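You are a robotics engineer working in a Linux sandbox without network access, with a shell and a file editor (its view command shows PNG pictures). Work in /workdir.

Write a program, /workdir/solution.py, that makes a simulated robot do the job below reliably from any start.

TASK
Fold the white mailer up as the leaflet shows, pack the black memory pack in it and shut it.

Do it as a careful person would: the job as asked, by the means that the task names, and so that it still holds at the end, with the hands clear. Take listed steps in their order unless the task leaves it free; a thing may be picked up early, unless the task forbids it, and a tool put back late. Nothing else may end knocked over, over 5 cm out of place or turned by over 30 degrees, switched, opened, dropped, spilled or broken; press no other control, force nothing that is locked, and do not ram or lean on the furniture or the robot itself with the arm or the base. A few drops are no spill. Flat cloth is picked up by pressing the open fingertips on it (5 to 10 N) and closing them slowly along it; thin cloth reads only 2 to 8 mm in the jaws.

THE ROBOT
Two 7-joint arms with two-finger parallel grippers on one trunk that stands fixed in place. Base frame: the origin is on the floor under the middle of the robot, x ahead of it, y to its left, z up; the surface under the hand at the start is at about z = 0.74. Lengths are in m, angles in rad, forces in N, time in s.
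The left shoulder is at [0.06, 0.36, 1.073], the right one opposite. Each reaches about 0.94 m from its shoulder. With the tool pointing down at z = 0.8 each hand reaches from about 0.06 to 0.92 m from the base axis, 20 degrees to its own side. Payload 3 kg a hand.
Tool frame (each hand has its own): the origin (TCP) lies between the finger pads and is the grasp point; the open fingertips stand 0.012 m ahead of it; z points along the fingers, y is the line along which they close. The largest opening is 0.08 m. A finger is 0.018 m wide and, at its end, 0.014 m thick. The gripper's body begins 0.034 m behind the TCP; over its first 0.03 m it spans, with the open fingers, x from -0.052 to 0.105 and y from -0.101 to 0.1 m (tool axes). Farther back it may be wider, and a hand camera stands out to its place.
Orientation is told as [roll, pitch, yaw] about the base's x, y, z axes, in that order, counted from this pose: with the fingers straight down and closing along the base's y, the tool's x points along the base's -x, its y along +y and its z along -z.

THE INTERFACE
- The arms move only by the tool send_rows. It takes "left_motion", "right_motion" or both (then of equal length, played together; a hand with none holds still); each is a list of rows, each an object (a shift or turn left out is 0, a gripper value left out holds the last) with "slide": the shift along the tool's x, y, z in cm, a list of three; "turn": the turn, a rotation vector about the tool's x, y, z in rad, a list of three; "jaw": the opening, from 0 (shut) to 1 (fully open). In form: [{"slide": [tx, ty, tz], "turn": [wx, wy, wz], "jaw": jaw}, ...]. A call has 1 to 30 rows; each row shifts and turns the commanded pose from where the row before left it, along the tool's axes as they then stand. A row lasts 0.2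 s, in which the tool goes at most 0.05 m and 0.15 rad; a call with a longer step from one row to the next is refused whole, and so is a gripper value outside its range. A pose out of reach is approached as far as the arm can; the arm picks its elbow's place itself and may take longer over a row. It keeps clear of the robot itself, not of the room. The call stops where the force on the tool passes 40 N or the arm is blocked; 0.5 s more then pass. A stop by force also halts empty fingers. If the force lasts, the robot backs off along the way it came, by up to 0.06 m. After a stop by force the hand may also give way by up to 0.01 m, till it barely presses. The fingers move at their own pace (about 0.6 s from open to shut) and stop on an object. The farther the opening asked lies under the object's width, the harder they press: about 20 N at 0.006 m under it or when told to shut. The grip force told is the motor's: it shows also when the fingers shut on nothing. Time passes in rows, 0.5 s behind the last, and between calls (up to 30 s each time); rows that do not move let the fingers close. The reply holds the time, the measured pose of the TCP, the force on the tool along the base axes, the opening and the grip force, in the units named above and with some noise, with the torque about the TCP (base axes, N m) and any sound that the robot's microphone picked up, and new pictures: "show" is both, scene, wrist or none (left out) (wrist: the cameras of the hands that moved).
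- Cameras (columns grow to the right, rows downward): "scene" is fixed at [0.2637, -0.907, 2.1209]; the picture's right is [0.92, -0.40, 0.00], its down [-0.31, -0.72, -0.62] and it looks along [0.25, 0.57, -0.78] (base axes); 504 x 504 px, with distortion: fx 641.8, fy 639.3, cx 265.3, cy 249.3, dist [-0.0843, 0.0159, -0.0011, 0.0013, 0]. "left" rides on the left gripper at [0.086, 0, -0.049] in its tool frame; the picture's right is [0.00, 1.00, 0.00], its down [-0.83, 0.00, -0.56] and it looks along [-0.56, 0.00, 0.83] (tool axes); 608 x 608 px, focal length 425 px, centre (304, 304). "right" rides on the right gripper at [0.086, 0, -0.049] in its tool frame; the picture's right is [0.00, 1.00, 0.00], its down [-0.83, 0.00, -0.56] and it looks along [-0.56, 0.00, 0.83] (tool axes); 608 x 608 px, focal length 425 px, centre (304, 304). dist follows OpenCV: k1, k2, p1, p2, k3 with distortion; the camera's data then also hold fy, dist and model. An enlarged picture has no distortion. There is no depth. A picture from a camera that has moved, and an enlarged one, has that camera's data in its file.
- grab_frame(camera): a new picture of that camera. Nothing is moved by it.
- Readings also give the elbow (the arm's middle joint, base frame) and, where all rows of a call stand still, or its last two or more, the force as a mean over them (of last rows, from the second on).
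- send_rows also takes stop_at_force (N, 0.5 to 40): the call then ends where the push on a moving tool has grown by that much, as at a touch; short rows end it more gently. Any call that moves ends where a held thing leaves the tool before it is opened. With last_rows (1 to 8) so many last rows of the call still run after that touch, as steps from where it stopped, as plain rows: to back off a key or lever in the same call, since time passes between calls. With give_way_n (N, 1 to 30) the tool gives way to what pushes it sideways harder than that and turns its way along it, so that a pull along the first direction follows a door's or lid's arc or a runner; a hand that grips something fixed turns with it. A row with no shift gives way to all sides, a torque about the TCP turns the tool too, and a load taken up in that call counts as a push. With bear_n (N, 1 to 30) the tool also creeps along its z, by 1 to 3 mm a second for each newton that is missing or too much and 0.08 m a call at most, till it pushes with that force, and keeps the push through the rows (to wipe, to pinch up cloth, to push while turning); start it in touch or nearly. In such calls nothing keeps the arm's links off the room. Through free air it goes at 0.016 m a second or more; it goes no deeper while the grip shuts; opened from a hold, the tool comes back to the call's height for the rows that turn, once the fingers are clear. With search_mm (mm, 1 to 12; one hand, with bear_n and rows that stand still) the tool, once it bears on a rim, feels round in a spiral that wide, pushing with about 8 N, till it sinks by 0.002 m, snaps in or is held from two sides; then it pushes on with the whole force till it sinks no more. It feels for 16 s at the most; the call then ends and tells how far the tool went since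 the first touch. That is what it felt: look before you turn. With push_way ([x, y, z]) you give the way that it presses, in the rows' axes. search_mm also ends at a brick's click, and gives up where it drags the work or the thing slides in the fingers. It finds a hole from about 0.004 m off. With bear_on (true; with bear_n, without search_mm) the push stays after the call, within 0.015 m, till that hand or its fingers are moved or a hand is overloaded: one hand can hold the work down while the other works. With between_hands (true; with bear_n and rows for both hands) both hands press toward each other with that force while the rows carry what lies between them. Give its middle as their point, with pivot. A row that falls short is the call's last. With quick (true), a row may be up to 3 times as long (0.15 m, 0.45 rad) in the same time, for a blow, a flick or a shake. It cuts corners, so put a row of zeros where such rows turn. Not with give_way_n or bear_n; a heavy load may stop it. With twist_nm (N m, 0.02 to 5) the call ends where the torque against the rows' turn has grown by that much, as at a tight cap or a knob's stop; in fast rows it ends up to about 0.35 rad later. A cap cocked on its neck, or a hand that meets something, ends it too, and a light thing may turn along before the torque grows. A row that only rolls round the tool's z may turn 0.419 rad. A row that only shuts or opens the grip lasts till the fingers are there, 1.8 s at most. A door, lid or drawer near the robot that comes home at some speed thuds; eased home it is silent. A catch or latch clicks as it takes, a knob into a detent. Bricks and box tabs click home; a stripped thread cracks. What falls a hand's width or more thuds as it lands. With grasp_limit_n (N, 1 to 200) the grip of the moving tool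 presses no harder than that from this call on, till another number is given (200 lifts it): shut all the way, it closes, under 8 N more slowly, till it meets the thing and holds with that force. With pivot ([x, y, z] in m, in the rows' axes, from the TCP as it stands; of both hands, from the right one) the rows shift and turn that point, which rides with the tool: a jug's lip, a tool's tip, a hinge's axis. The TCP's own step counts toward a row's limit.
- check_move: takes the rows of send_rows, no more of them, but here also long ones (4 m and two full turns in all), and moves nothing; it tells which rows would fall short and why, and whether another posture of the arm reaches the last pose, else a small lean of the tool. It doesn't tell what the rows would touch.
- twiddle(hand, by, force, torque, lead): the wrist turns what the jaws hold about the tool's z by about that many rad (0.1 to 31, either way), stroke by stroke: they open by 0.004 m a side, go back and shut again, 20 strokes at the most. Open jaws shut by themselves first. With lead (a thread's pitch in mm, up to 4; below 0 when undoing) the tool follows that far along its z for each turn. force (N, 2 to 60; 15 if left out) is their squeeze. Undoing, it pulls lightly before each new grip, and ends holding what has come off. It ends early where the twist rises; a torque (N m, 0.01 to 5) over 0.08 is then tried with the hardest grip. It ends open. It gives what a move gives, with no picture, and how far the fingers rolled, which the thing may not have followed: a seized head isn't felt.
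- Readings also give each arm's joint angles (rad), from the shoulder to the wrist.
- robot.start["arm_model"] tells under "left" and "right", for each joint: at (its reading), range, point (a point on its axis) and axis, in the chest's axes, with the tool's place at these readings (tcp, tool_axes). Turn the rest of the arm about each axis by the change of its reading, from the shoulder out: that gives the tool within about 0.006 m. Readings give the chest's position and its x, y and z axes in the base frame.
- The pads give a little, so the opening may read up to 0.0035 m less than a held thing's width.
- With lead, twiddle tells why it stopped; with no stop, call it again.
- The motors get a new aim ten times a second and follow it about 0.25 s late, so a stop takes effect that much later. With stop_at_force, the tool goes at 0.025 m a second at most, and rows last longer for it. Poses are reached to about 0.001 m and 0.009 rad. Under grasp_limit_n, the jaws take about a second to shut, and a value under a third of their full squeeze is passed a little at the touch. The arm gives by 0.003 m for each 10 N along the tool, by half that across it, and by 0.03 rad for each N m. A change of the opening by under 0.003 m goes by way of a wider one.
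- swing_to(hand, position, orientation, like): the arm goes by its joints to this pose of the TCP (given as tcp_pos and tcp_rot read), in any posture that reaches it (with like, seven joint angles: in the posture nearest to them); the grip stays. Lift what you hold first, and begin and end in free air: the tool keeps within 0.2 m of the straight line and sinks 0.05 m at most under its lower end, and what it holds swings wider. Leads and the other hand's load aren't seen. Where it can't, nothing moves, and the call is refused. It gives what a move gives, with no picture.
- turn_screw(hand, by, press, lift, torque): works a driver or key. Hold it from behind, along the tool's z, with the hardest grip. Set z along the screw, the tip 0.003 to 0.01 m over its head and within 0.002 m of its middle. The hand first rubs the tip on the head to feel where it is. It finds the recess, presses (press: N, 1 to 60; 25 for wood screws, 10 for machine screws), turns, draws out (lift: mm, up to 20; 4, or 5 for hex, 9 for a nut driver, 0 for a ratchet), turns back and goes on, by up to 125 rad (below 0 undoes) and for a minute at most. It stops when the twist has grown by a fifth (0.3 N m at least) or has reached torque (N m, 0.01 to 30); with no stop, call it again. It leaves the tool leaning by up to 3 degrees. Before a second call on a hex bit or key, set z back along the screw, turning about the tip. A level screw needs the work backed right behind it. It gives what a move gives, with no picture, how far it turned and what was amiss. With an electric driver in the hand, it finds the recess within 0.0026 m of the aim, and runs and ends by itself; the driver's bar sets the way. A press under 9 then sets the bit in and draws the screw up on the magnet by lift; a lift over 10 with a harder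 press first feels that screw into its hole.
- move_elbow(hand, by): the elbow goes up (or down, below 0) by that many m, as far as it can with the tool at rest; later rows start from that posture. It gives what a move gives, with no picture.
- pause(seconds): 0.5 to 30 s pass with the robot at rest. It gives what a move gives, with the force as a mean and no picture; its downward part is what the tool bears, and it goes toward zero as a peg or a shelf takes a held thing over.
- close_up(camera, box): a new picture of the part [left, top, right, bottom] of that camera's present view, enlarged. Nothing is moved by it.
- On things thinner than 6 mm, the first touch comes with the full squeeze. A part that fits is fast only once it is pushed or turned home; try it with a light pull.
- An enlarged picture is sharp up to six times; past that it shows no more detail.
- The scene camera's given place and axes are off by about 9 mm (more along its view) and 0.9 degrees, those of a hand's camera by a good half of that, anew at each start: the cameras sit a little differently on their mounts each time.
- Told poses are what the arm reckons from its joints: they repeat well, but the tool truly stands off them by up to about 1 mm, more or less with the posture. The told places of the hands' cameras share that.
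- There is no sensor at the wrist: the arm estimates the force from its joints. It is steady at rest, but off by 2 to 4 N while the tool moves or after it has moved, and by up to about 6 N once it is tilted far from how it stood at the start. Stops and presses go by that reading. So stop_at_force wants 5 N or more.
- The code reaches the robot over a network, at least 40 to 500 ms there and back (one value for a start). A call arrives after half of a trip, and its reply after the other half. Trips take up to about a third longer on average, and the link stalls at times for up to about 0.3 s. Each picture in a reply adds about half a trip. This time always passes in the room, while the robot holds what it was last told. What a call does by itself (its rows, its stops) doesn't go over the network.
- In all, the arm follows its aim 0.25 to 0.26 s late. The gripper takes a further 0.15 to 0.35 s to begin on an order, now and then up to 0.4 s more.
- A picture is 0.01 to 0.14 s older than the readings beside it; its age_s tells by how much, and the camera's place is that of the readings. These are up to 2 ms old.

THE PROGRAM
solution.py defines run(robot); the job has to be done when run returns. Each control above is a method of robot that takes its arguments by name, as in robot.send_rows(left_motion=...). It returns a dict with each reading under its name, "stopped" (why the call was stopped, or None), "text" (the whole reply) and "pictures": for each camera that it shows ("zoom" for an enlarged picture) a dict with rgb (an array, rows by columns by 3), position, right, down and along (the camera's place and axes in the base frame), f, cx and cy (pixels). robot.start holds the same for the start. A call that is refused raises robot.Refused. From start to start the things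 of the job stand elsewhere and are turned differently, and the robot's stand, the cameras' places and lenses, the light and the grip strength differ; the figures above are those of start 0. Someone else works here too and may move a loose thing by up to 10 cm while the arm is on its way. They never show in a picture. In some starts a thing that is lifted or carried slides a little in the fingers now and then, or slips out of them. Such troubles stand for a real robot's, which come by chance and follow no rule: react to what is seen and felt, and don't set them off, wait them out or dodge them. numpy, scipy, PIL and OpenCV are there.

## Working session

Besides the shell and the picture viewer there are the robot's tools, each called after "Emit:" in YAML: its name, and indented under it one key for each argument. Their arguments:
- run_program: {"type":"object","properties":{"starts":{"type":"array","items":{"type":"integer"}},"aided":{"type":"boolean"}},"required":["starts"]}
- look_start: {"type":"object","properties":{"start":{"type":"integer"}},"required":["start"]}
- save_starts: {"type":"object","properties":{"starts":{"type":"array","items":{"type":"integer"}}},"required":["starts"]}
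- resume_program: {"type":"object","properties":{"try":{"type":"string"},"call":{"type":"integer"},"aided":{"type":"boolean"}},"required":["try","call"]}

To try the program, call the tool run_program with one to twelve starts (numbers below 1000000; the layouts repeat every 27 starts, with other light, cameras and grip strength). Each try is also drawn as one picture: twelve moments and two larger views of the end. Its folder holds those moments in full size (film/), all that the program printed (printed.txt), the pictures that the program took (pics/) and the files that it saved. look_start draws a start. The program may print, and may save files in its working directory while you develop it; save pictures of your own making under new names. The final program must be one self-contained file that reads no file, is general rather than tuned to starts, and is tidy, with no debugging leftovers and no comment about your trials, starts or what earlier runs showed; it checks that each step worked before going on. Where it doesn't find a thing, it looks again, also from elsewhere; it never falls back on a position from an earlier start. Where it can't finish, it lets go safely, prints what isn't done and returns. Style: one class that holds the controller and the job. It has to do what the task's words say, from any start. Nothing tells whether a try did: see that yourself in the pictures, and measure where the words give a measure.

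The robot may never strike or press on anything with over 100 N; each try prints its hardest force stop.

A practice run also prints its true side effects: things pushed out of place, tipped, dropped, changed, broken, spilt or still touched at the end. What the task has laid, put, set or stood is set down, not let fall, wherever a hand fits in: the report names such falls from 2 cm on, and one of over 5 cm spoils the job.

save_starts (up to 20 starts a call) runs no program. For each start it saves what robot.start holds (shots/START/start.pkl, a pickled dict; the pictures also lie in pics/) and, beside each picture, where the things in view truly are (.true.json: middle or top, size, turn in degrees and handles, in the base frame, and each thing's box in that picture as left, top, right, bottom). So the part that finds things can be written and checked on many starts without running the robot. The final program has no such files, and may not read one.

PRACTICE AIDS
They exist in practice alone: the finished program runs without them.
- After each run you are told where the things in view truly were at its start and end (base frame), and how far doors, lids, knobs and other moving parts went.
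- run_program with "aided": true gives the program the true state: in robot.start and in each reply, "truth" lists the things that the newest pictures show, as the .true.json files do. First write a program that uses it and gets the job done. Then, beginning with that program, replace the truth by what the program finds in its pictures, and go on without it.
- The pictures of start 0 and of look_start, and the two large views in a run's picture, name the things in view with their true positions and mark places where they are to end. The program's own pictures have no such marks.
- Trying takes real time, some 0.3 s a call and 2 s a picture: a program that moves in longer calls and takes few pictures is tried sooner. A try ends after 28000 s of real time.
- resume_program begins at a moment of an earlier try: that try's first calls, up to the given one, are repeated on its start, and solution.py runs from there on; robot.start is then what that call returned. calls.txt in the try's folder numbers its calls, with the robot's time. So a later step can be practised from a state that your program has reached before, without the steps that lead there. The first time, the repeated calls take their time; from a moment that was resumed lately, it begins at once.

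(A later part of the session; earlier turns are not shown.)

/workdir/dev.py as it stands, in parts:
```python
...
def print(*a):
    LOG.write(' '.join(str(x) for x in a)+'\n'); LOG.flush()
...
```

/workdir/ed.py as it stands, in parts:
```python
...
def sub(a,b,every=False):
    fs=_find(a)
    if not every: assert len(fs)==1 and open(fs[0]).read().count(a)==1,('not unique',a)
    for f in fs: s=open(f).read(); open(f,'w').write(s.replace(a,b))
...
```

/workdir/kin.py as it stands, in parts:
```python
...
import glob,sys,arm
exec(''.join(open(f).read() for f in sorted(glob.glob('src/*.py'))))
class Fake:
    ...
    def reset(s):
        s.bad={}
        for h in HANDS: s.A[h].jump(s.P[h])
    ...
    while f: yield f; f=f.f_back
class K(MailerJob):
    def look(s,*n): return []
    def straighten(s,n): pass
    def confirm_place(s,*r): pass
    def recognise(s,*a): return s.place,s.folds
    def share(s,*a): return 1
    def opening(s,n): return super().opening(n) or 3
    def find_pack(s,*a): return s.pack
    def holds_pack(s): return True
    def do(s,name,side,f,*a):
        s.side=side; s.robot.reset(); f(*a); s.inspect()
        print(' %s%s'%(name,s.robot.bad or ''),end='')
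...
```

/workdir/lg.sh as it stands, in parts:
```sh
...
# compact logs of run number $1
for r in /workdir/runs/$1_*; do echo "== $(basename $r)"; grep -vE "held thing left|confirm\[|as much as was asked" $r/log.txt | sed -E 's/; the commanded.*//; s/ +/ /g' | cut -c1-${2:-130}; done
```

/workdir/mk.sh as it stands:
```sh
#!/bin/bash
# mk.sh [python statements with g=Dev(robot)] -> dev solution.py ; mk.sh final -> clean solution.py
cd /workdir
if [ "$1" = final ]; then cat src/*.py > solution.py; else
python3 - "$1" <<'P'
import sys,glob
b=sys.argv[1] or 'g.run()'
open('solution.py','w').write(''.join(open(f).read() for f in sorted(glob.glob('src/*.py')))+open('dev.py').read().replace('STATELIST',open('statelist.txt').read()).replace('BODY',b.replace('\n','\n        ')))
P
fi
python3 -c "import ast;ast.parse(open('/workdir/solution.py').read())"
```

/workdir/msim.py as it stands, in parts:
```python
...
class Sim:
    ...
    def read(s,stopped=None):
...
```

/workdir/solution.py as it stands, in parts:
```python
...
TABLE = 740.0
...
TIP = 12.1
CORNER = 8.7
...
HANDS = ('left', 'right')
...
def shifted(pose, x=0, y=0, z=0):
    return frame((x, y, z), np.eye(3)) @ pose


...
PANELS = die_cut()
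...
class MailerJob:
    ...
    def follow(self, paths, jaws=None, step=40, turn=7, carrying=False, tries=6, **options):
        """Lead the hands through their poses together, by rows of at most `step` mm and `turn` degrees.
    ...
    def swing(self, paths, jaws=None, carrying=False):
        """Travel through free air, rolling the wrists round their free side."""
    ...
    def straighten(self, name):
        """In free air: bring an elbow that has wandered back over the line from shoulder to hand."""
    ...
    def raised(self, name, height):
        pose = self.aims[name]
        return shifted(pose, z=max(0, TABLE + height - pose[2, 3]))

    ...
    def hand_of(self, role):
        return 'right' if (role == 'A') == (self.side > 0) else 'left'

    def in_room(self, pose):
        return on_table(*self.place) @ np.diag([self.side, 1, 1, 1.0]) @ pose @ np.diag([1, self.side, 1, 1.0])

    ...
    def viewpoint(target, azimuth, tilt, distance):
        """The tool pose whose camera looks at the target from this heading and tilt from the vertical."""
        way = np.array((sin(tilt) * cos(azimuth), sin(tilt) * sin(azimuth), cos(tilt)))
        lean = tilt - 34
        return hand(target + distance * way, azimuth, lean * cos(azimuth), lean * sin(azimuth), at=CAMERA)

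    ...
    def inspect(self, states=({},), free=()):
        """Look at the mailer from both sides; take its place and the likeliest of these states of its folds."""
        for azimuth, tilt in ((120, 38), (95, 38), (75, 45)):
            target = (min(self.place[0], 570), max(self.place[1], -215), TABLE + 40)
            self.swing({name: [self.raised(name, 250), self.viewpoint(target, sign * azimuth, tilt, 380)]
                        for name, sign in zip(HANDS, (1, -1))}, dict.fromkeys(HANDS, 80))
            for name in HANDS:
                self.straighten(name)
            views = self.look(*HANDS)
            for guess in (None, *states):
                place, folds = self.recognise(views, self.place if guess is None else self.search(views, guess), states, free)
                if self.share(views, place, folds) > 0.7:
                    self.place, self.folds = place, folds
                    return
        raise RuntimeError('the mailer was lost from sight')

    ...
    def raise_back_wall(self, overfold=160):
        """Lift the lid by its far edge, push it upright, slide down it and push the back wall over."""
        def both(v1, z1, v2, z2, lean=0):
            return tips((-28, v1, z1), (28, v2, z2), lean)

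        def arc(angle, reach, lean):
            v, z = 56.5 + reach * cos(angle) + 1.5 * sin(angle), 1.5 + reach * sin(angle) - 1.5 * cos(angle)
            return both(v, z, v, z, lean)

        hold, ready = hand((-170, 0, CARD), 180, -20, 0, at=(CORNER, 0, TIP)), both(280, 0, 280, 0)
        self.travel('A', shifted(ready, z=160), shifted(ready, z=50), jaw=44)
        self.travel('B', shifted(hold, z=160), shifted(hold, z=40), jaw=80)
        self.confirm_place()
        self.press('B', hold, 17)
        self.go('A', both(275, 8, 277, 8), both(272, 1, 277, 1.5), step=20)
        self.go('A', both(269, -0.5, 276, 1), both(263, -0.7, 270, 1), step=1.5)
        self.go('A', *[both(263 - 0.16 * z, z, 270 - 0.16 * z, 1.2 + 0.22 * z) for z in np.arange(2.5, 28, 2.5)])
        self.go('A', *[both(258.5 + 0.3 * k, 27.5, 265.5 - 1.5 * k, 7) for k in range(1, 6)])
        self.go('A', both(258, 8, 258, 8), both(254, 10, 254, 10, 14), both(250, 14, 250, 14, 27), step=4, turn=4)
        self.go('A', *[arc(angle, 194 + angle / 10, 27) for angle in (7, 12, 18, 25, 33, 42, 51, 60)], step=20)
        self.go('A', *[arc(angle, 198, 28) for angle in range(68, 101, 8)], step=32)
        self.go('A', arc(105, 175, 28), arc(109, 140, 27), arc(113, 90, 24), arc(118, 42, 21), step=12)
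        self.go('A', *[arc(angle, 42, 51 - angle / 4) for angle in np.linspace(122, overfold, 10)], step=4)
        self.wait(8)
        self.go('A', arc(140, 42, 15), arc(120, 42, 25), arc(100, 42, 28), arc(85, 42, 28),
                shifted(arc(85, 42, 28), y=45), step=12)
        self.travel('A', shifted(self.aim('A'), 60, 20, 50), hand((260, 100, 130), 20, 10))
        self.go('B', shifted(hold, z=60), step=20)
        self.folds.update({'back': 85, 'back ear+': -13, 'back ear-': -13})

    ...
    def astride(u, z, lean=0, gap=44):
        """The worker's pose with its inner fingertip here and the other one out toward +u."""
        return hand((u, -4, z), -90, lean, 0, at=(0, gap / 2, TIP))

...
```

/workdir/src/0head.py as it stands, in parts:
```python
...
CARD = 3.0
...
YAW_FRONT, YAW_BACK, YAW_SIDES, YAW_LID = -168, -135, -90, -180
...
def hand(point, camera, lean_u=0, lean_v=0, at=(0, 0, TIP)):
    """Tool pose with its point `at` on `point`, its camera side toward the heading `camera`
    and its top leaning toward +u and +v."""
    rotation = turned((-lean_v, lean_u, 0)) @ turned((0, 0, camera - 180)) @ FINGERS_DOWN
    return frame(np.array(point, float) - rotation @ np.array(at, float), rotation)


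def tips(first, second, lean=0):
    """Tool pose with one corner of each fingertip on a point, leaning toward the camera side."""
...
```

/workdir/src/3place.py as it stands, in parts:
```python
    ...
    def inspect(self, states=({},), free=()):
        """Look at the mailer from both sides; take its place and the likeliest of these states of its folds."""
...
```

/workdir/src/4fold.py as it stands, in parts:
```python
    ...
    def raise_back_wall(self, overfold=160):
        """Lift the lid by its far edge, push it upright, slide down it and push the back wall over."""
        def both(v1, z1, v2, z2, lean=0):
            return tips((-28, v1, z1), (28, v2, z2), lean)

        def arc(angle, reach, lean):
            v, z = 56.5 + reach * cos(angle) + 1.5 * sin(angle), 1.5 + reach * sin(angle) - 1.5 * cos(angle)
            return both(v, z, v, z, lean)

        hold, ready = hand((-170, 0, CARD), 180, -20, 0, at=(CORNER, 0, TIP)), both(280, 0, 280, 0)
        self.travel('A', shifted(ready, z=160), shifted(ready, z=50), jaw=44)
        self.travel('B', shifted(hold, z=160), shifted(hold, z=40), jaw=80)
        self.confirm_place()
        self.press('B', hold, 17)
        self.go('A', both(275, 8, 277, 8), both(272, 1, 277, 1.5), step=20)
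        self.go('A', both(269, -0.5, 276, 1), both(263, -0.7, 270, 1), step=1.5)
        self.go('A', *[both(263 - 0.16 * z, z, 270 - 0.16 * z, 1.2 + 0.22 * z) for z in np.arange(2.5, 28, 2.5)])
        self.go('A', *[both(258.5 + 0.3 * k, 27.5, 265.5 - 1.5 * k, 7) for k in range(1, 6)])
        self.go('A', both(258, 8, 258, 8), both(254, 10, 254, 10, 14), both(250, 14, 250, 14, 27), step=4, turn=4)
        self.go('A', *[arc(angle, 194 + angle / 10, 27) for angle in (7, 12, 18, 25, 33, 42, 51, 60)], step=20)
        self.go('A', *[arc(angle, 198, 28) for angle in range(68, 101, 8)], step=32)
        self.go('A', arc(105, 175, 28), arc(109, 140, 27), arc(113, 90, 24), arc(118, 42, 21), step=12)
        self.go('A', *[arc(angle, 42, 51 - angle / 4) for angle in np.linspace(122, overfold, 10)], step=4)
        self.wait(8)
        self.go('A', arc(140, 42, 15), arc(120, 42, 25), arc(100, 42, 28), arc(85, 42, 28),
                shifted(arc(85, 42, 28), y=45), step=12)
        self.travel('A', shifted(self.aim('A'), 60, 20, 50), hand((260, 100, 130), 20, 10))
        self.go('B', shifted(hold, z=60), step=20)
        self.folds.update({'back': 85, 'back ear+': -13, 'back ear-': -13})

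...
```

```bash
cd /workdir && cat > k3.txt <<'E'
import re as _re
SRC=''.join(open(f).read() for f in sorted(glob.glob('src/*.py')))
def back(site,yb=-135,subs=()):
    src=SRC
    for a,b in subs:
        assert a in src,a; src=src.replace(a,b)
    ns={}; exec(src,ns)
    K.raise_back_wall=ns['MailerJob'].raise_back_wall
    j=K(Fake()); j.site=np.array(site,float); j.place=np.r_[j.site,yb]; j.table_edge=350; j.inspect()
    log=[]; oc=arm.clearance
    def cl(A,B):
        c=oc(A,B); log.append(c); return c
    arm.clearance=cl
    j.side=1; j.robot.reset(); j.raise_back_wall(); j.inspect(); arm.clearance=oc
    m={}
    for c in log: m[(c[1],c[2])]=min(m.get((c[1],c[2]),999),c[0])
    print(site,yb,{'%d-%d'%k:round(v) for k,v in m.items() if v<90},{k:v for k,v in j.robot.bad.items() if k[0] in 'Ixf'})
for s in ((473,-10),(501,-65),(515,-63),(489,-113),(535,-65),(550,-13),(425,-13),(425,-63)): back(s)
for yb in (-125,-145): back((473,-10),yb)
back((473,-10),subs=[('hand((-170, 0, CARD), 180, -20','hand((-185, 0, CARD), 180, -20')])
back((473,-10),subs=[('hand((-170, 0, CARD), 180, -20','hand((-170, 0, CARD), 180, -28')])
back((473,-10),subs=[('tips((-28, v1, z1), (28, v2, z2), lean)','tips((-8, v1, z1), (48, v2, z2), lean)')])
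E
time python3 kin.py "$(cat k3.txt)" 2>&1 | cut -c1-400
```

```text
(473, -10) -135 {'7-7': 43, '5-7': 33} {'x r raise_bac:934': 208, 'IK r raise_bac:934 [4]': 1, 'IK r inspect:646 [4]': 1, 'x r inspect:646': 195}
(501, -65) -135 {'7-7': 43, '5-7': 43} {'x r raise_bac:934': 224, 'x r inspect:646': 222}
(515, -63) -135 {'7-7': 43, '5-7': 43} {}
(489, -113) -135 {'7-7': 43, '5-7': 50} {'IK r raise_bac:934 [4]': 1, 'x r raise_bac:934': 220, 'IK r inspect:646 [4]': 1, 'x r inspect:646': 211}
(535, -65) -135 {'7-7': 43, '5-7': 44} {}
(550, -13) -135 {'7-7': 43, '5-7': 37} {}
(425, -13) -135 {'7-7': 43, '5-7': 31} {'x r raise_bac:934': 189, 'IK r raise_bac:934 [4]': 1, 'IK r inspect:646 [4]': 1, 'x r inspect:646': 155, 'x l inspect:646': 221}
(425, -63) -135 {'7-7': 43, '5-7': 39} {'x r raise_bac:934': 184, 'IK r raise_bac:934 [4]': 1, 'IK r inspect:646 [4]': 1, 'x r inspect:646': 152, 'x l inspect:646': 226}
(473, -10) -125 {'7-7': 43, '5-7': 39} {}
(473, -10) -145 {'7-7': 43, '5-7': 27} {'x r raise_bac:934': 190, 'IK r raise_bac:934 [4]': 1, 'IK r inspect:646 [4]': 1, 'x r inspect:646': 160}
(473, -10) -135 {'7-7': 56, '5-7': 42} {'x r raise_bac:934': 208, 'IK r raise_bac:934 [4]': 1, 'IK r inspect:646 [4]': 1, 'x r inspect:646': 195}
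(473, -10) -135 {'7-7': 53, '5-7': 49} {'x r raise_bac:934': 208, 'IK r raise_bac:934 [4]': 1, 'IK r inspect:646 [4]': 1, 'x r inspect:646': 195}
(473, -10) -135 {'7-7': 60, '5-7': 47} {'x r raise_bac:934': 208, 'IK r raise_bac:934 [4]': 1, 'IK r inspect:646 [4]': 1, 'x r inspect:646': 195}
real	0m14.399s
user	0m14.452s
sys	0m0.073s
```

```bash
cd /workdir && cat ed.py && rm -rf src_old3 && cp -r src src_old3 && cat > k4.txt <<'E'
import collections
def table(site,xb=None):
    j=K(Fake()); j.site=np.array(site,float); j.place=np.r_[j.site,YAW_FRONT]; j.table_edge=325; j.pack=np.r_[j.site+(70,330),0]; j.inspect()
    log=[]; oc=arm.clearance
    def cl(A,B):
        d=np.linalg.norm(A.c[:,None]-B.c[None],axis=2)-A.sr[:,None]-B.sr[None]
        log.append({(a+1,b+1):d[np.ix_(A.sl==a,B.sl==b)].min() for a in (4,5,6) for b in (4,5,6)}); return oc(A,B)
    arm.clearance=cl; out=[]
    def do(n,side,f,*a):
        j.side=side; j.robot.reset(); log.clear(); f(*a); j.inspect()
        m={k:min(l[k] for l in log) for k in log[0]}
        out.append('%s%s['%(n,'+' if side>0 else '-')+' '.join('%d%d:%d'%(*k,v) for k,v in m.items() if v<62 and k!=(7,7))+''.join(' %s=%s'%(k,v) for k,v in j.robot.bad.items() if k[0] in 'Ixf')+']')
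    do('B',-1,j.raise_front_wall); do('s',1,j.slide_to,np.r_[xb or site[0],site[1],-135]); do('A',1,j.raise_back_wall); do('s',1,j.slide_to,np.r_[site,-90])
    do('C',1,j.fold_ears); do('C',-1,j.fold_ears); do('f',-1,j.raise_side_flap); do('D',-1,j.build_side_wall); do('f',1,j.raise_side_flap); do('D',1,j.build_side_wall); do('F',-1,j.put_pack_in)
    do('E',1,j.fold_wing); do('E',-1,j.fold_wing); do('s',1,j.slide_to,np.r_[site,-180]); do('G',-1,j.close_up)
    arm.clearance=oc; print(site,' '.join(o for o in out if not o.endswith('[]')),flush=True)
E
(python3 kin.py "$(cat k4.txt)
for s in ((550,-65),(511,-65),(550,-213),(539,-113)): table(s)" > k4a.out 2>&1 &
python3 kin.py "$(cat k4.txt)
for s in ((475,-13),(510,-13),(550,-13),(475,-63)): table(s)" > k4b.out 2>&1; wait); cat k4a.out k4b.out
```

```text
import glob
def _find(a):
    fs=[f for f in sorted(glob.glob('/workdir/src/*.py')) if a in open(f).read()]
    assert fs,('not found',a); return fs
def sub(a,b,every=False):
    fs=_find(a)
    if not every: assert len(fs)==1 and open(fs[0]).read().count(a)==1,('not unique',a)
    for f in fs: s=open(f).read(); open(f,'w').write(s.replace(a,b))
def between(a,b,new):
    f=_find(a)[0]; s=open(f).read(); i=s.index(a); j=s.index(b,i) if b else len(s); open(f,'w').write(s[:i]+new+s[j:])
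(550, -65) B-[55:34 65:25 75:35] A+[57:44] C-[55:13 56:59 65:39] D-[55:38 65:61 75:61] D+[55:44] E-[75:55]
(511, -65) B-[55:37 65:19 75:30] A+[57:43] C-[55:10 56:56 65:27] D-[55:37 65:50 75:52] D+[55:34] E-[75:58]
(550, -213) B-[55:56 65:10 66:53 75:24 76:57] C-[75:61] D-[55:47 65:41 75:43] E-[75:12]
(539, -113) B-[55:44 65:17 75:29] A+[57:51] C-[55:17 56:55 65:56] D-[55:40 65:50 75:51] D+[55:53] E-[75:45]
(475, -13) B-[55:35 65:20 75:31] A+[57:33 x r raise_bac:934=209 IK r raise_bac:934 [4]=1 IK r inspect:646 [4]=1 x r inspect:646=197] C+[55:48 56:31] C-[55:32 65:24] D-[55:24 65:51 75:52] D+[55:19 56:58 57:58]
(510, -13) B-[55:26 65:27 75:36] A+[57:35] C+[55:48 56:37] C-[55:33 65:30] D-[55:32 75:61] D+[55:30]
(550, -13) B-[55:23 65:33 75:41] A+[57:37] C+[55:49 56:46] C-[55:34 65:39] D-[55:37] D+[55:38]
(475, -63) B-[55:43 65:13 66:58 75:26 76:60] A+[57:41 x r raise_bac:934=217 IK r raise_bac:934 [4]=1 IK r inspect:646 [4]=1 x r inspect:646=196] C+[56:54] C-[55:8 56:54 65:20 66:56 75:61] D-[55:36 65:42 75:44] D+[55:19] E-[75:61]
```

```bash
cd /workdir && python3 - <<'E'
from ed import *
sub("return tips((-28, v1, z1), (28, v2, z2), lean)","return tips((-16, v1, z1), (40, v2, z2), lean)")
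sub("hand((-170, 0, CARD), 180, -20, 0, at=(CORNER, 0, TIP))","hand((-178, 0, CARD), 180, -26, 0, at=(CORNER, 0, TIP))")
sub("hand((260, 100, 130), 20, 10))","hand((200, 150, 130), 20, 10))")
sub("target = (min(self.place[0], 570), max(self.place[1], -215), TABLE + 40)","target = (np.clip(self.place[0], 500, 570), max(self.place[1], -215), TABLE + 40)")
E
cat > dry.txt <<'E'
import types
c=g.th['white mailer']['centre']
L={8:((.532,-.033),(475,-13)),10:((.576,.022),(550,-13)),7:((.499,-.076),(500,-63)),13:((.637,-.237),(555,-213))}
k=min(L,key=lambda k:np.hypot(c[0]-L[k][0][0],c[1]-L[k][0][1])); site=L[k][1]; print('dry',k,site)
globals()['TABLE']=775.0
g.site=np.array(site,float); g.table_edge=325
g.wait=lambda s:None; g.confirm_place=lambda:None; g.grip=lambda *a:None; g.opening=lambda n:3
g.press=lambda r,p,n:g.go(r,p)
_send=g.send
def send(poses,jaws,**o):
    st,sh=_send(poses,jaws)
    return None,False
g.send=send
_f=g.follow
g.follow=lambda p,j=None,step=40,turn=7,*a,**o:_f(p,j,max(step,25),max(turn,6))
M=6
def go(role,*poses,jaw=None,**o):
    n=g.hand_of(role); return g.follow({n:[shifted(g.in_room(p),y=-M if n=='left' else M) for p in poses]},{n:jaw})
def travel(role,*poses,jaw=None,carrying=False):
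    n=g.hand_of(role); return g.swing({n:[shifted(g.in_room(p),y=-M if n=='left' else M) for p in poses]},{n:jaw})
g.go=go; g.travel=travel
def ins():
    t=(np.clip(g.place[0],500,570),max(g.place[1],-215),TABLE+5)
    g.swing({n:[g.raised(n,215),g.viewpoint(t,s*120,38,380)] for n,s in zip(HANDS,(1,-1))},dict.fromkeys(HANDS,80))
    for n in HANDS: g.straighten(n)
g.place=np.r_[site,-168]; ins()
for nm,side,yaw in (('raise_front_wall',-1,-168),('raise_back_wall',1,-135),('fold_ears',1,-90),('fold_ears',-1,-90),('build_side_wall',-1,-90),('build_side_wall',1,-90),('fold_wing',1,-90),('fold_wing',-1,-90),('close_up',-1,-180)):
    g.side=side; g.place=np.r_[site,yaw]; g.folds=dict.fromkeys(PANELS,0.0); g.clicks=0; print(nm,side,'t=%.0f'%g.read['clock'])
    g.lock_side_wall=lambda:g.go('A',g.astride(84.2,5,0,11),g.astride(85,66,0,9))
    try: getattr(g,nm)(); ins()
    except RuntimeError as e: print('ERR',e)
E
./mk.sh "$(cat dry.txt)" && grep -c "178, 0, CARD" solution.py
```

```text
1
```

Emit:
run_program:
  starts: [8,10,7,13]
  aided: true

```text
start 8: the program ran to its end; ended at 289 s after 150 calls; force stops 0; side effects: none; picture: runs/050_start8/film.png
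truly, at the start (base frame, m): white mailer middle [0.532, -0.033, 0.741], turned -176.0 degrees; black memory pack middle [0.534, 0.125, 0.753], turned -132.0 degrees; white mailer inside top [0.532, -0.037, 0.743], turned -176.0 degrees; white mailer lid middle [0.544, -0.198, 0.741], turned to -0.0 degrees (shut 90.0, open 0.0); white mailer back wall middle [0.538, -0.116, 0.741], turned to -0.0 degrees (shut 90.0, open 0.0); white mailer right lid wing middle [0.443, -0.206, 0.741], turned to 0.0 degrees (shut 90.0, open 0.0); white dust washer middle [0.563, 0.412, 0.746], turned 90.0 degrees; white mailer tuck flap middle [0.549, -0.275, 0.741], turned to 0.0 degrees (shut 90.0, open 0.0); white mailer right back ear middle [0.424, -0.123, 0.741], turned to 0.0 degrees (shut 90.0, open 0.0); microswitch middle [0.496, 0.427, 0.745], turned -93.0 degrees; steel stick middle [0.563, 0.486, 0.784], turned -90.0 degrees; white mailer left lid wing middle [0.645, -0.191, 0.741], turned to 0.0 degrees (shut 90.0, open 0.0); white mailer left back ear middle [0.652, -0.107, 0.741], turned to 0.0 degrees (shut 90.0, open 0.0); red ball knob middle [0.639, 0.48, 0.758], turned 90.0 degrees; white mailer right outer wall middle [0.412, -0.042, 0.741], turned to -0.0 degrees (shut 90.0, open 0.0); pink stick holder middle [0.563, 0.486, 0.747], turned -90.0 degrees
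truly, at the end (base frame, m): white mailer middle [0.532, -0.033, 0.741], turned -176.0 degrees; black memory pack middle [0.534, 0.125, 0.753], turned -132.0 degrees; white mailer inside top [0.532, -0.037, 0.743], turned -176.0 degrees; white mailer right back ear middle [0.424, -0.123, 0.741], turned to 0.0 degrees (shut 90.0, open 0.0); white mailer right lid wing middle [0.443, -0.206, 0.741], turned to 0.0 degrees (shut 90.0, open 0.0); white mailer right front ear middle [0.412, 0.04, 0.741], turned to -0.0 degrees (shut 90.0, open 0.0); white mailer right outer wall middle [0.412, -0.042, 0.741], turned to -0.0 degrees (shut 90.0, open 0.0); white mailer right wall top middle [0.382, -0.044, 0.741], turned to 0.0 degrees (shut 90.0, open 0.0); white mailer back wall middle [0.538, -0.116, 0.741], turned to -0.0 degrees (shut 90.0, open 0.0); white mailer right inner wall middle [0.353, -0.046, 0.741], turned to 0.0 degrees (shut 90.0, open 0.0); white mailer front wall middle [0.526, 0.049, 0.741], turned to 0.0 degrees (shut 90.0, open 0.0); white mailer lid middle [0.544, -0.198, 0.741], turned to -0.0 degrees (shut 90.0, open 0.0); white mailer tuck flap middle [0.549, -0.275, 0.741], turned to 0.0 degrees (shut 90.0, open 0.0); white mailer left front ear middle [0.64, 0.056, 0.741], turned to -0.0 degrees (shut 90.0, open 0.0); white mailer left lid wing middle [0.645, -0.191, 0.741], turned to 0.0 degrees (shut 90.0, open 0.0); white mailer left back ear middle [0.652, -0.107, 0.741], turned to 0.0 degrees (shut 90.0, open 0.0)
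truly, parts that move: white mailer lid turns from 90 (shut) to 0 (open) degrees: -0 at the start, -0 to -0 on the way, -0 at the end; white mailer back wall turns from 90 (shut) to 0 (open) degrees: -0 at the start, -0 to -0 on the way, -0 at the end; white mailer right lid wing turns from 90 (shut) to 0 (open) degrees: 0 at the start, 0 to 0 on the way, 0 at the end; white mailer tuck flap turns from 90 (shut) to 0 (open) degrees: 0 at the start, 0 to 0 on the way, 0 at the end; white mailer right back ear turns from 90 (shut) to 0 (open) degrees: 0 at the start, 0 to 0 on the way, 0 at the end; white mailer left lid wing turns from 90 (shut) to 0 (open) degrees: 0 at the start, 0 to 0 on the way, 0 at the end; white mailer left back ear turns from 90 (shut) to 0 (open) degrees: 0 at the start, 0 to 0 on the way, 0 at the end; white mailer right outer wall turns from 90 (shut) to 0 (open) degrees: -0 at the start, -0 to -0 on the way, -0 at the end

start 10: the program ran to its end; ended at 275 s after 149 calls; force stops 0; side effects: none; picture: runs/050_start10/film.png
truly, at the start (base frame, m): white mailer middle [0.576, 0.022, 0.741], turned 162.0 degrees; black memory pack middle [0.431, 0.258, 0.753], turned 32.0 degrees; white mailer inside top [0.575, 0.018, 0.743], turned 162.0 degrees; white mailer left back ear middle [0.66, -0.091, 0.741], turned to 0.0 degrees (shut 90.0, open 0.0); white mailer left lid wing middle [0.622, -0.166, 0.741], turned to 0.0 degrees (shut 90.0, open 0.0); white mailer left wall top middle [0.719, -0.023, 0.741], turned to 0.0 degrees (shut 90.0, open 0.0); white mailer left outer wall middle [0.69, -0.014, 0.741], turned to -0.0 degrees (shut 90.0, open 0.0); white mailer left inner wall middle [0.746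, -0.032, 0.741], turned to 0.0 degrees (shut 90.0, open 0.0); steel stick middle [0.563, 0.486, 0.784], turned -90.0 degrees; microswitch middle [0.496, 0.427, 0.745], turned -93.0 degrees; white dust washer middle [0.563, 0.412, 0.746], turned 90.0 degrees; white mailer back wall middle [0.55, -0.057, 0.741], turned to -0.0 degrees (shut 90.0, open 0.0); microswitch middle [0.445, 0.427, 0.745], turned -97.0 degrees; white mailer lid middle [0.526, -0.134, 0.741], turned to -0.0 degrees (shut 90.0, open 0.0); mailer leaflet middle [0.881, 0.085, 0.873], turned -76.0 degrees; pink stick holder middle [0.563, 0.486, 0.747], turned -90.0 degrees
truly, at the end (base frame, m): white mailer middle [0.576, 0.022, 0.741], turned 162.0 degrees; black memory pack middle [0.431, 0.258, 0.753], turned 32.0 degrees; white mailer inside top [0.575, 0.018, 0.743], turned 162.0 degrees; white mailer right front ear middle [0.491, 0.135, 0.741], turned to -0.0 degrees (shut 90.0, open 0.0); white mailer lid middle [0.526, -0.134, 0.741], turned to -0.0 degrees (shut 90.0, open 0.0); white mailer right outer wall middle [0.461, 0.059, 0.741], turned to -0.0 degrees (shut 90.0, open 0.0); white mailer right lid wing middle [0.429, -0.105, 0.741], turned to 0.0 degrees (shut 90.0, open 0.0); white mailer right wall top middle [0.433, 0.068, 0.741], turned to 0.0 degrees (shut 90.0, open 0.0); white mailer tuck flap middle [0.502, -0.209, 0.741], turned to -0.0 degrees (shut 90.0, open 0.0); white mailer right inner wall middle [0.405, 0.077, 0.741], turned to 0.0 degrees (shut 90.0, open 0.0); white mailer back wall middle [0.55, -0.057, 0.741], turned to -0.0 degrees (shut 90.0, open 0.0); white mailer front wall middle [0.601, 0.101, 0.741], turned to 0.0 degrees (shut 90.0, open 0.0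); white mailer right back ear middle [0.442, -0.021, 0.741], turned to 0.0 degrees (shut 90.0, open 0.0); white mailer left lid wing middle [0.622, -0.166, 0.741], turned to 0.0 degrees (shut 90.0, open 0.0); white mailer left back ear middle [0.66, -0.091, 0.741], turned to 0.0 degrees (shut 90.0, open 0.0); white mailer left front ear middle [0.71, 0.065, 0.741], turned to -0.0 degrees (shut 90.0, open 0.0)
truly, parts that move: white mailer left back ear turns from 90 (shut) to 0 (open) degrees: 0 at the start, 0 to 0 on the way, 0 at the end; white mailer left lid wing turns from 90 (shut) to 0 (open) degrees: 0 at the start, 0 to 0 on the way, 0 at the end; white mailer left wall top turns from 90 (shut) to 0 (open) degrees: 0 at the start, 0 to 0 on the way, 0 at the end; white mailer left outer wall turns from 90 (shut) to 0 (open) degrees: -0 at the start, -0 to -0 on the way, -0 at the end; white mailer left inner wall turns from 90 (shut) to 0 (open) degrees: 0 at the start, 0 to 0 on the way, 0 at the end; white mailer back wall turns from 90 (shut) to 0 (open) degrees: -0 at the start, -0 to -0 on the way, -0 at the end; white mailer lid turns from 90 (shut) to 0 (open) degrees: -0 at the start, -0 to -0 on the way, -0 at the end; white mailer right front ear turns from 90 (shut) to 0 (open) degrees: -0 at the start, -0 to -0 on the way, -0 at the end

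start 7: the program ran to its end; ended at 289 s after 150 calls; force stops 0; side effects: none; picture: runs/050_start7/film.png
truly, at the start (base frame, m): white mailer middle [0.499, -0.076, 0.741], turned -103.0 degrees; black memory pack middle [0.61, 0.164, 0.753], turned 77.0 degrees; white mailer inside top [0.503, -0.077, 0.743], turned -103.0 degrees; white dust washer middle [0.563, 0.362, 0.746], turned 90.0 degrees; white mailer right inner wall middle [0.459, -0.251, 0.741], turned to 0.0 degrees (shut 90.0, open 0.0); white mailer right wall top middle [0.465, -0.222, 0.741], turned to 0.0 degrees (shut 90.0, open 0.0); white mailer right back ear middle [0.553, -0.206, 0.741], turned to 0.0 degrees (shut 90.0, open 0.0); white mailer right outer wall middle [0.472, -0.193, 0.741], turned to -0.0 degrees (shut 90.0, open 0.0); red ball knob middle [0.639, 0.43, 0.758], turned 90.0 degrees; white mailer left inner wall middle [0.539, 0.098, 0.741], turned to 0.0 degrees (shut 90.0, open 0.0); steel stick middle [0.563, 0.436, 0.784], turned -90.0 degrees; white mailer left wall top middle [0.532, 0.07, 0.741], turned to 0.0 degrees (shut 90.0, open 0.0); white mailer right lid wing middle [0.638, -0.212, 0.741], turned to 0.0 degrees (shut 90.0, open 0.0); white mailer right front ear middle [0.393, -0.17, 0.741], turned to -0.0 degrees (shut 90.0, open 0.0); microswitch middle [0.496, 0.378, 0.745], turned -93.0 degrees; pink stick holder middle [0.563, 0.436, 0.747], turned -90.0 degrees
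truly, at the end (base frame, m): white mailer middle [0.499, -0.076, 0.741], turned -103.0 degrees; black memory pack middle [0.669, 0.17, 0.753], turned 70.0 degrees; white mailer inside top [0.503, -0.077, 0.743], turned -103.0 degrees; white mailer left front ear middle [0.445, 0.054, 0.741], turned to -0.0 degrees (shut 90.0, open 0.0); white mailer right front ear middle [0.393, -0.17, 0.741], turned to -0.0 degrees (shut 90.0, open 0.0); white mailer right outer wall middle [0.472, -0.193, 0.741], turned to -0.0 degrees (shut 90.0, open 0.0); white mailer right wall top middle [0.465, -0.222, 0.741], turned to 0.0 degrees (shut 90.0, open 0.0); white mailer right inner wall middle [0.459, -0.251, 0.741], turned to 0.0 degrees (shut 90.0, open 0.0); white mailer left outer wall middle [0.526, 0.041, 0.741], turned to -0.0 degrees (shut 90.0, open 0.0); white mailer left wall top middle [0.532, 0.07, 0.741], turned to 0.0 degrees (shut 90.0, open 0.0); white mailer left inner wall middle [0.539, 0.098, 0.741], turned to 0.0 degrees (shut 90.0, open 0.0); white mailer front wall middle [0.418, -0.058, 0.741], turned to 0.0 degrees (shut 90.0, open 0.0); white mailer right back ear middle [0.553, -0.206, 0.741], turned to 0.0 degrees (shut 90.0, open 0.0); white mailer back wall middle [0.58, -0.095, 0.741], turned to -0.0 degrees (shut 90.0, open 0.0); white mailer left back ear middle [0.604, 0.017, 0.741], turned to 0.0 degrees (shut 90.0, open 0.0); white mailer right lid wing middle [0.638, -0.212, 0.741], turned to 0.0 degrees (shut 90.0, open 0.0)
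truly, parts that move: white mailer right inner wall turns from 90 (shut) to 0 (open) degrees: 0 at the start, 0 to 0 on the way, 0 at the end; white mailer right wall top turns from 90 (shut) to 0 (open) degrees: 0 at the start, 0 to 0 on the way, 0 at the end; white mailer right back ear turns from 90 (shut) to 0 (open) degrees: 0 at the start, 0 to 0 on the way, 0 at the end; white mailer right outer wall turns from 90 (shut) to 0 (open) degrees: -0 at the start, -0 to -0 on the way, -0 at the end; white mailer left inner wall turns from 90 (shut) to 0 (open) degrees: 0 at the start, 0 to 0 on the way, 0 at the end; white mailer left wall top turns from 90 (shut) to 0 (open) degrees: 0 at the start, 0 to 0 on the way, 0 at the end; white mailer right lid wing turns from 90 (shut) to 0 (open) degrees: 0 at the start, 0 to 0 on the way, 0 at the end; white mailer right front ear turns from 90 (shut) to 0 (open) degrees: -0 at the start, -0 to -0 on the way, -0 at the end

start 13: the program ran to its end; ended at 295 s after 146 calls; force stops 0; side effects: none; picture: runs/050_start13/film.png
truly, at the start (base frame, m): white mailer middle [0.637, -0.237, 0.741], turned -163.0 degrees; black memory pack middle [0.579, 0.109, 0.753], turned -19.0 degrees; white mailer inside top [0.639, -0.241, 0.743], turned -163.0 degrees; white mailer right lid wing middle [0.59, -0.425, 0.741], turned to 0.0 degrees (shut 90.0, open 0.0); white mailer right back ear middle [0.552, -0.349, 0.741], turned to 0.0 degrees (shut 90.0, open 0.0); white mailer right inner wall middle [0.466, -0.29, 0.741], turned to -0.0 degrees (shut 90.0, open 0.0); white mailer right wall top middle [0.494, -0.282, 0.741], turned to -0.0 degrees (shut 90.0, open 0.0); white mailer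 right outer wall middle [0.523, -0.273, 0.741], turned to -0.0 degrees (shut 90.0, open 0.0); white mailer lid middle [0.686, -0.394, 0.741], turned to -0.0 degrees (shut 90.0, open 0.0); white mailer back wall middle [0.662, -0.317, 0.741], turned to -0.0 degrees (shut 90.0, open 0.0); grey cloth tray middle [0.54, -0.642, 0.753], turned -90.0 degrees; white mailer tuck flap middle [0.709, -0.468, 0.741], turned to 0.0 degrees (shut 90.0, open 0.0); white mailer right front ear middle [0.504, -0.193, 0.741], turned to -0.0 degrees (shut 90.0, open 0.0); white mailer left lid wing middle [0.783, -0.365, 0.741], turned to 0.0 degrees (shut 90.0, open 0.0); white mailer front wall middle [0.613, -0.158, 0.741], turned to 0.0 degrees (shut 90.0, open 0.0); white mailer left back ear middle [0.771, -0.281, 0.741], turned to 0.0 degrees (shut 90.0, open 0.0)
truly, at the end (base frame, m): white mailer middle [0.637, -0.237, 0.741], turned -163.0 degrees; black memory pack middle [0.579, 0.109, 0.753], turned -19.0 degrees; white mailer inside top [0.639, -0.241, 0.743], turned -163.0 degrees; white mailer right inner wall middle [0.466, -0.29, 0.741], turned to -0.0 degrees (shut 90.0, open 0.0); white mailer right wall top middle [0.494, -0.282, 0.741], turned to -0.0 degrees (shut 90.0, open 0.0); white mailer right back ear middle [0.552, -0.349, 0.741], turned to 0.0 degrees (shut 90.0, open 0.0); white mailer right outer wall middle [0.523, -0.273, 0.741], turned to -0.0 degrees (shut 90.0, open 0.0); white mailer right front ear middle [0.504, -0.193, 0.741], turned to -0.0 degrees (shut 90.0, open 0.0); white mailer right lid wing middle [0.59, -0.425, 0.741], turned to 0.0 degrees (shut 90.0, open 0.0); white mailer front wall middle [0.613, -0.158, 0.741], turned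 to 0.0 degrees (shut 90.0, open 0.0); white mailer back wall middle [0.662, -0.317, 0.741], turned to -0.0 degrees (shut 90.0, open 0.0); white mailer lid middle [0.686, -0.394, 0.741], turned to -0.0 degrees (shut 90.0, open 0.0); white mailer left front ear middle [0.723, -0.125, 0.741], turned to -0.0 degrees (shut 90.0, open 0.0); white mailer tuck flap middle [0.709, -0.468, 0.741], turned to 0.0 degrees (shut 90.0, open 0.0); white mailer left outer wall middle [0.752, -0.201, 0.741], turned to -0.0 degrees (shut 90.0, open 0.0); white mailer left back ear middle [0.771, -0.281, 0.741], turned to 0.0 degrees (shut 90.0, open 0.0)
truly, parts that move: white mailer right lid wing turns from 90 (shut) to 0 (open) degrees: 0 at the start, 0 to 0 on the way, 0 at the end; white mailer right back ear turns from 90 (shut) to 0 (open) degrees: 0 at the start, 0 to 0 on the way, 0 at the end; white mailer right inner wall turns from 90 (shut) to 0 (open) degrees: -0 at the start, -0 to -0 on the way, -0 at the end; white mailer right wall top turns from 90 (shut) to 0 (open) degrees: -0 at the start, -0 to -0 on the way, -0 at the end; white mailer right outer wall turns from 90 (shut) to 0 (open) degrees: -0 at the start, -0 to -0 on the way, -0 at the end; white mailer lid turns from 90 (shut) to 0 (open) degrees: -0 at the start, -0 to -0 on the way, -0 at the end; white mailer back wall turns from 90 (shut) to 0 (open) degrees: -0 at the start, -0 to -0 on the way, -0 at the end; white mailer tuck flap turns from 90 (shut) to 0 (open) degrees: 0 at the start, 0 to 0 on the way, 0 at the end
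```

```bash
cd /workdir && for r in runs/050_*; do echo "== $r"; sed -E 's/approached as far as the arm can//; s/; the commanded.*//' $r/log.txt | cut -c1-260; done
```

```text
== runs/050_start10
dry 10 (550, -13)
raise_front_wall -1 t=3
raise_back_wall 1 t=35
fold_ears 1 t=71
fold_ears -1 t=101
build_side_wall -1 t=132
build_side_wall 1 t=156
fold_wing 1 t=180
fold_wing -1 t=205
close_up -1 t=230
== runs/050_start13
dry 13 (555, -213)
raise_front_wall -1 t=4
raise_back_wall 1 t=38
fold_ears 1 t=75
fold_ears -1 t=105
build_side_wall -1 t=138
build_side_wall 1 t=163
fold_wing 1 t=188
fold_wing -1 t=216
close_up -1 t=246
== runs/050_start7
dry 7 (500, -63)
raise_front_wall -1 t=4
raise_back_wall 1 t=39
fold_ears 1 t=77
fold_ears -1 t=108
build_side_wall -1 t=140
build_side_wall 1 t=164
fold_wing 1 t=190
fold_wing -1 t=216
close_up -1 t=244
== runs/050_start8
dry 8 (475, -13)
raise_front_wall -1 t=3
raise_back_wall 1 t=37
fold_ears 1 t=75
fold_ears -1 t=108
build_side_wall -1 t=140
build_side_wall 1 t=165
fold_wing 1 t=190
fold_wing -1 t=216
close_up -1 t=242
```

```bash
cd /workdir && ./mk.sh && grep -c "178, 0, CARD" solution.py && grep -n "g.run()" solution.py
```

```text
1
1312:        g.run()
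```

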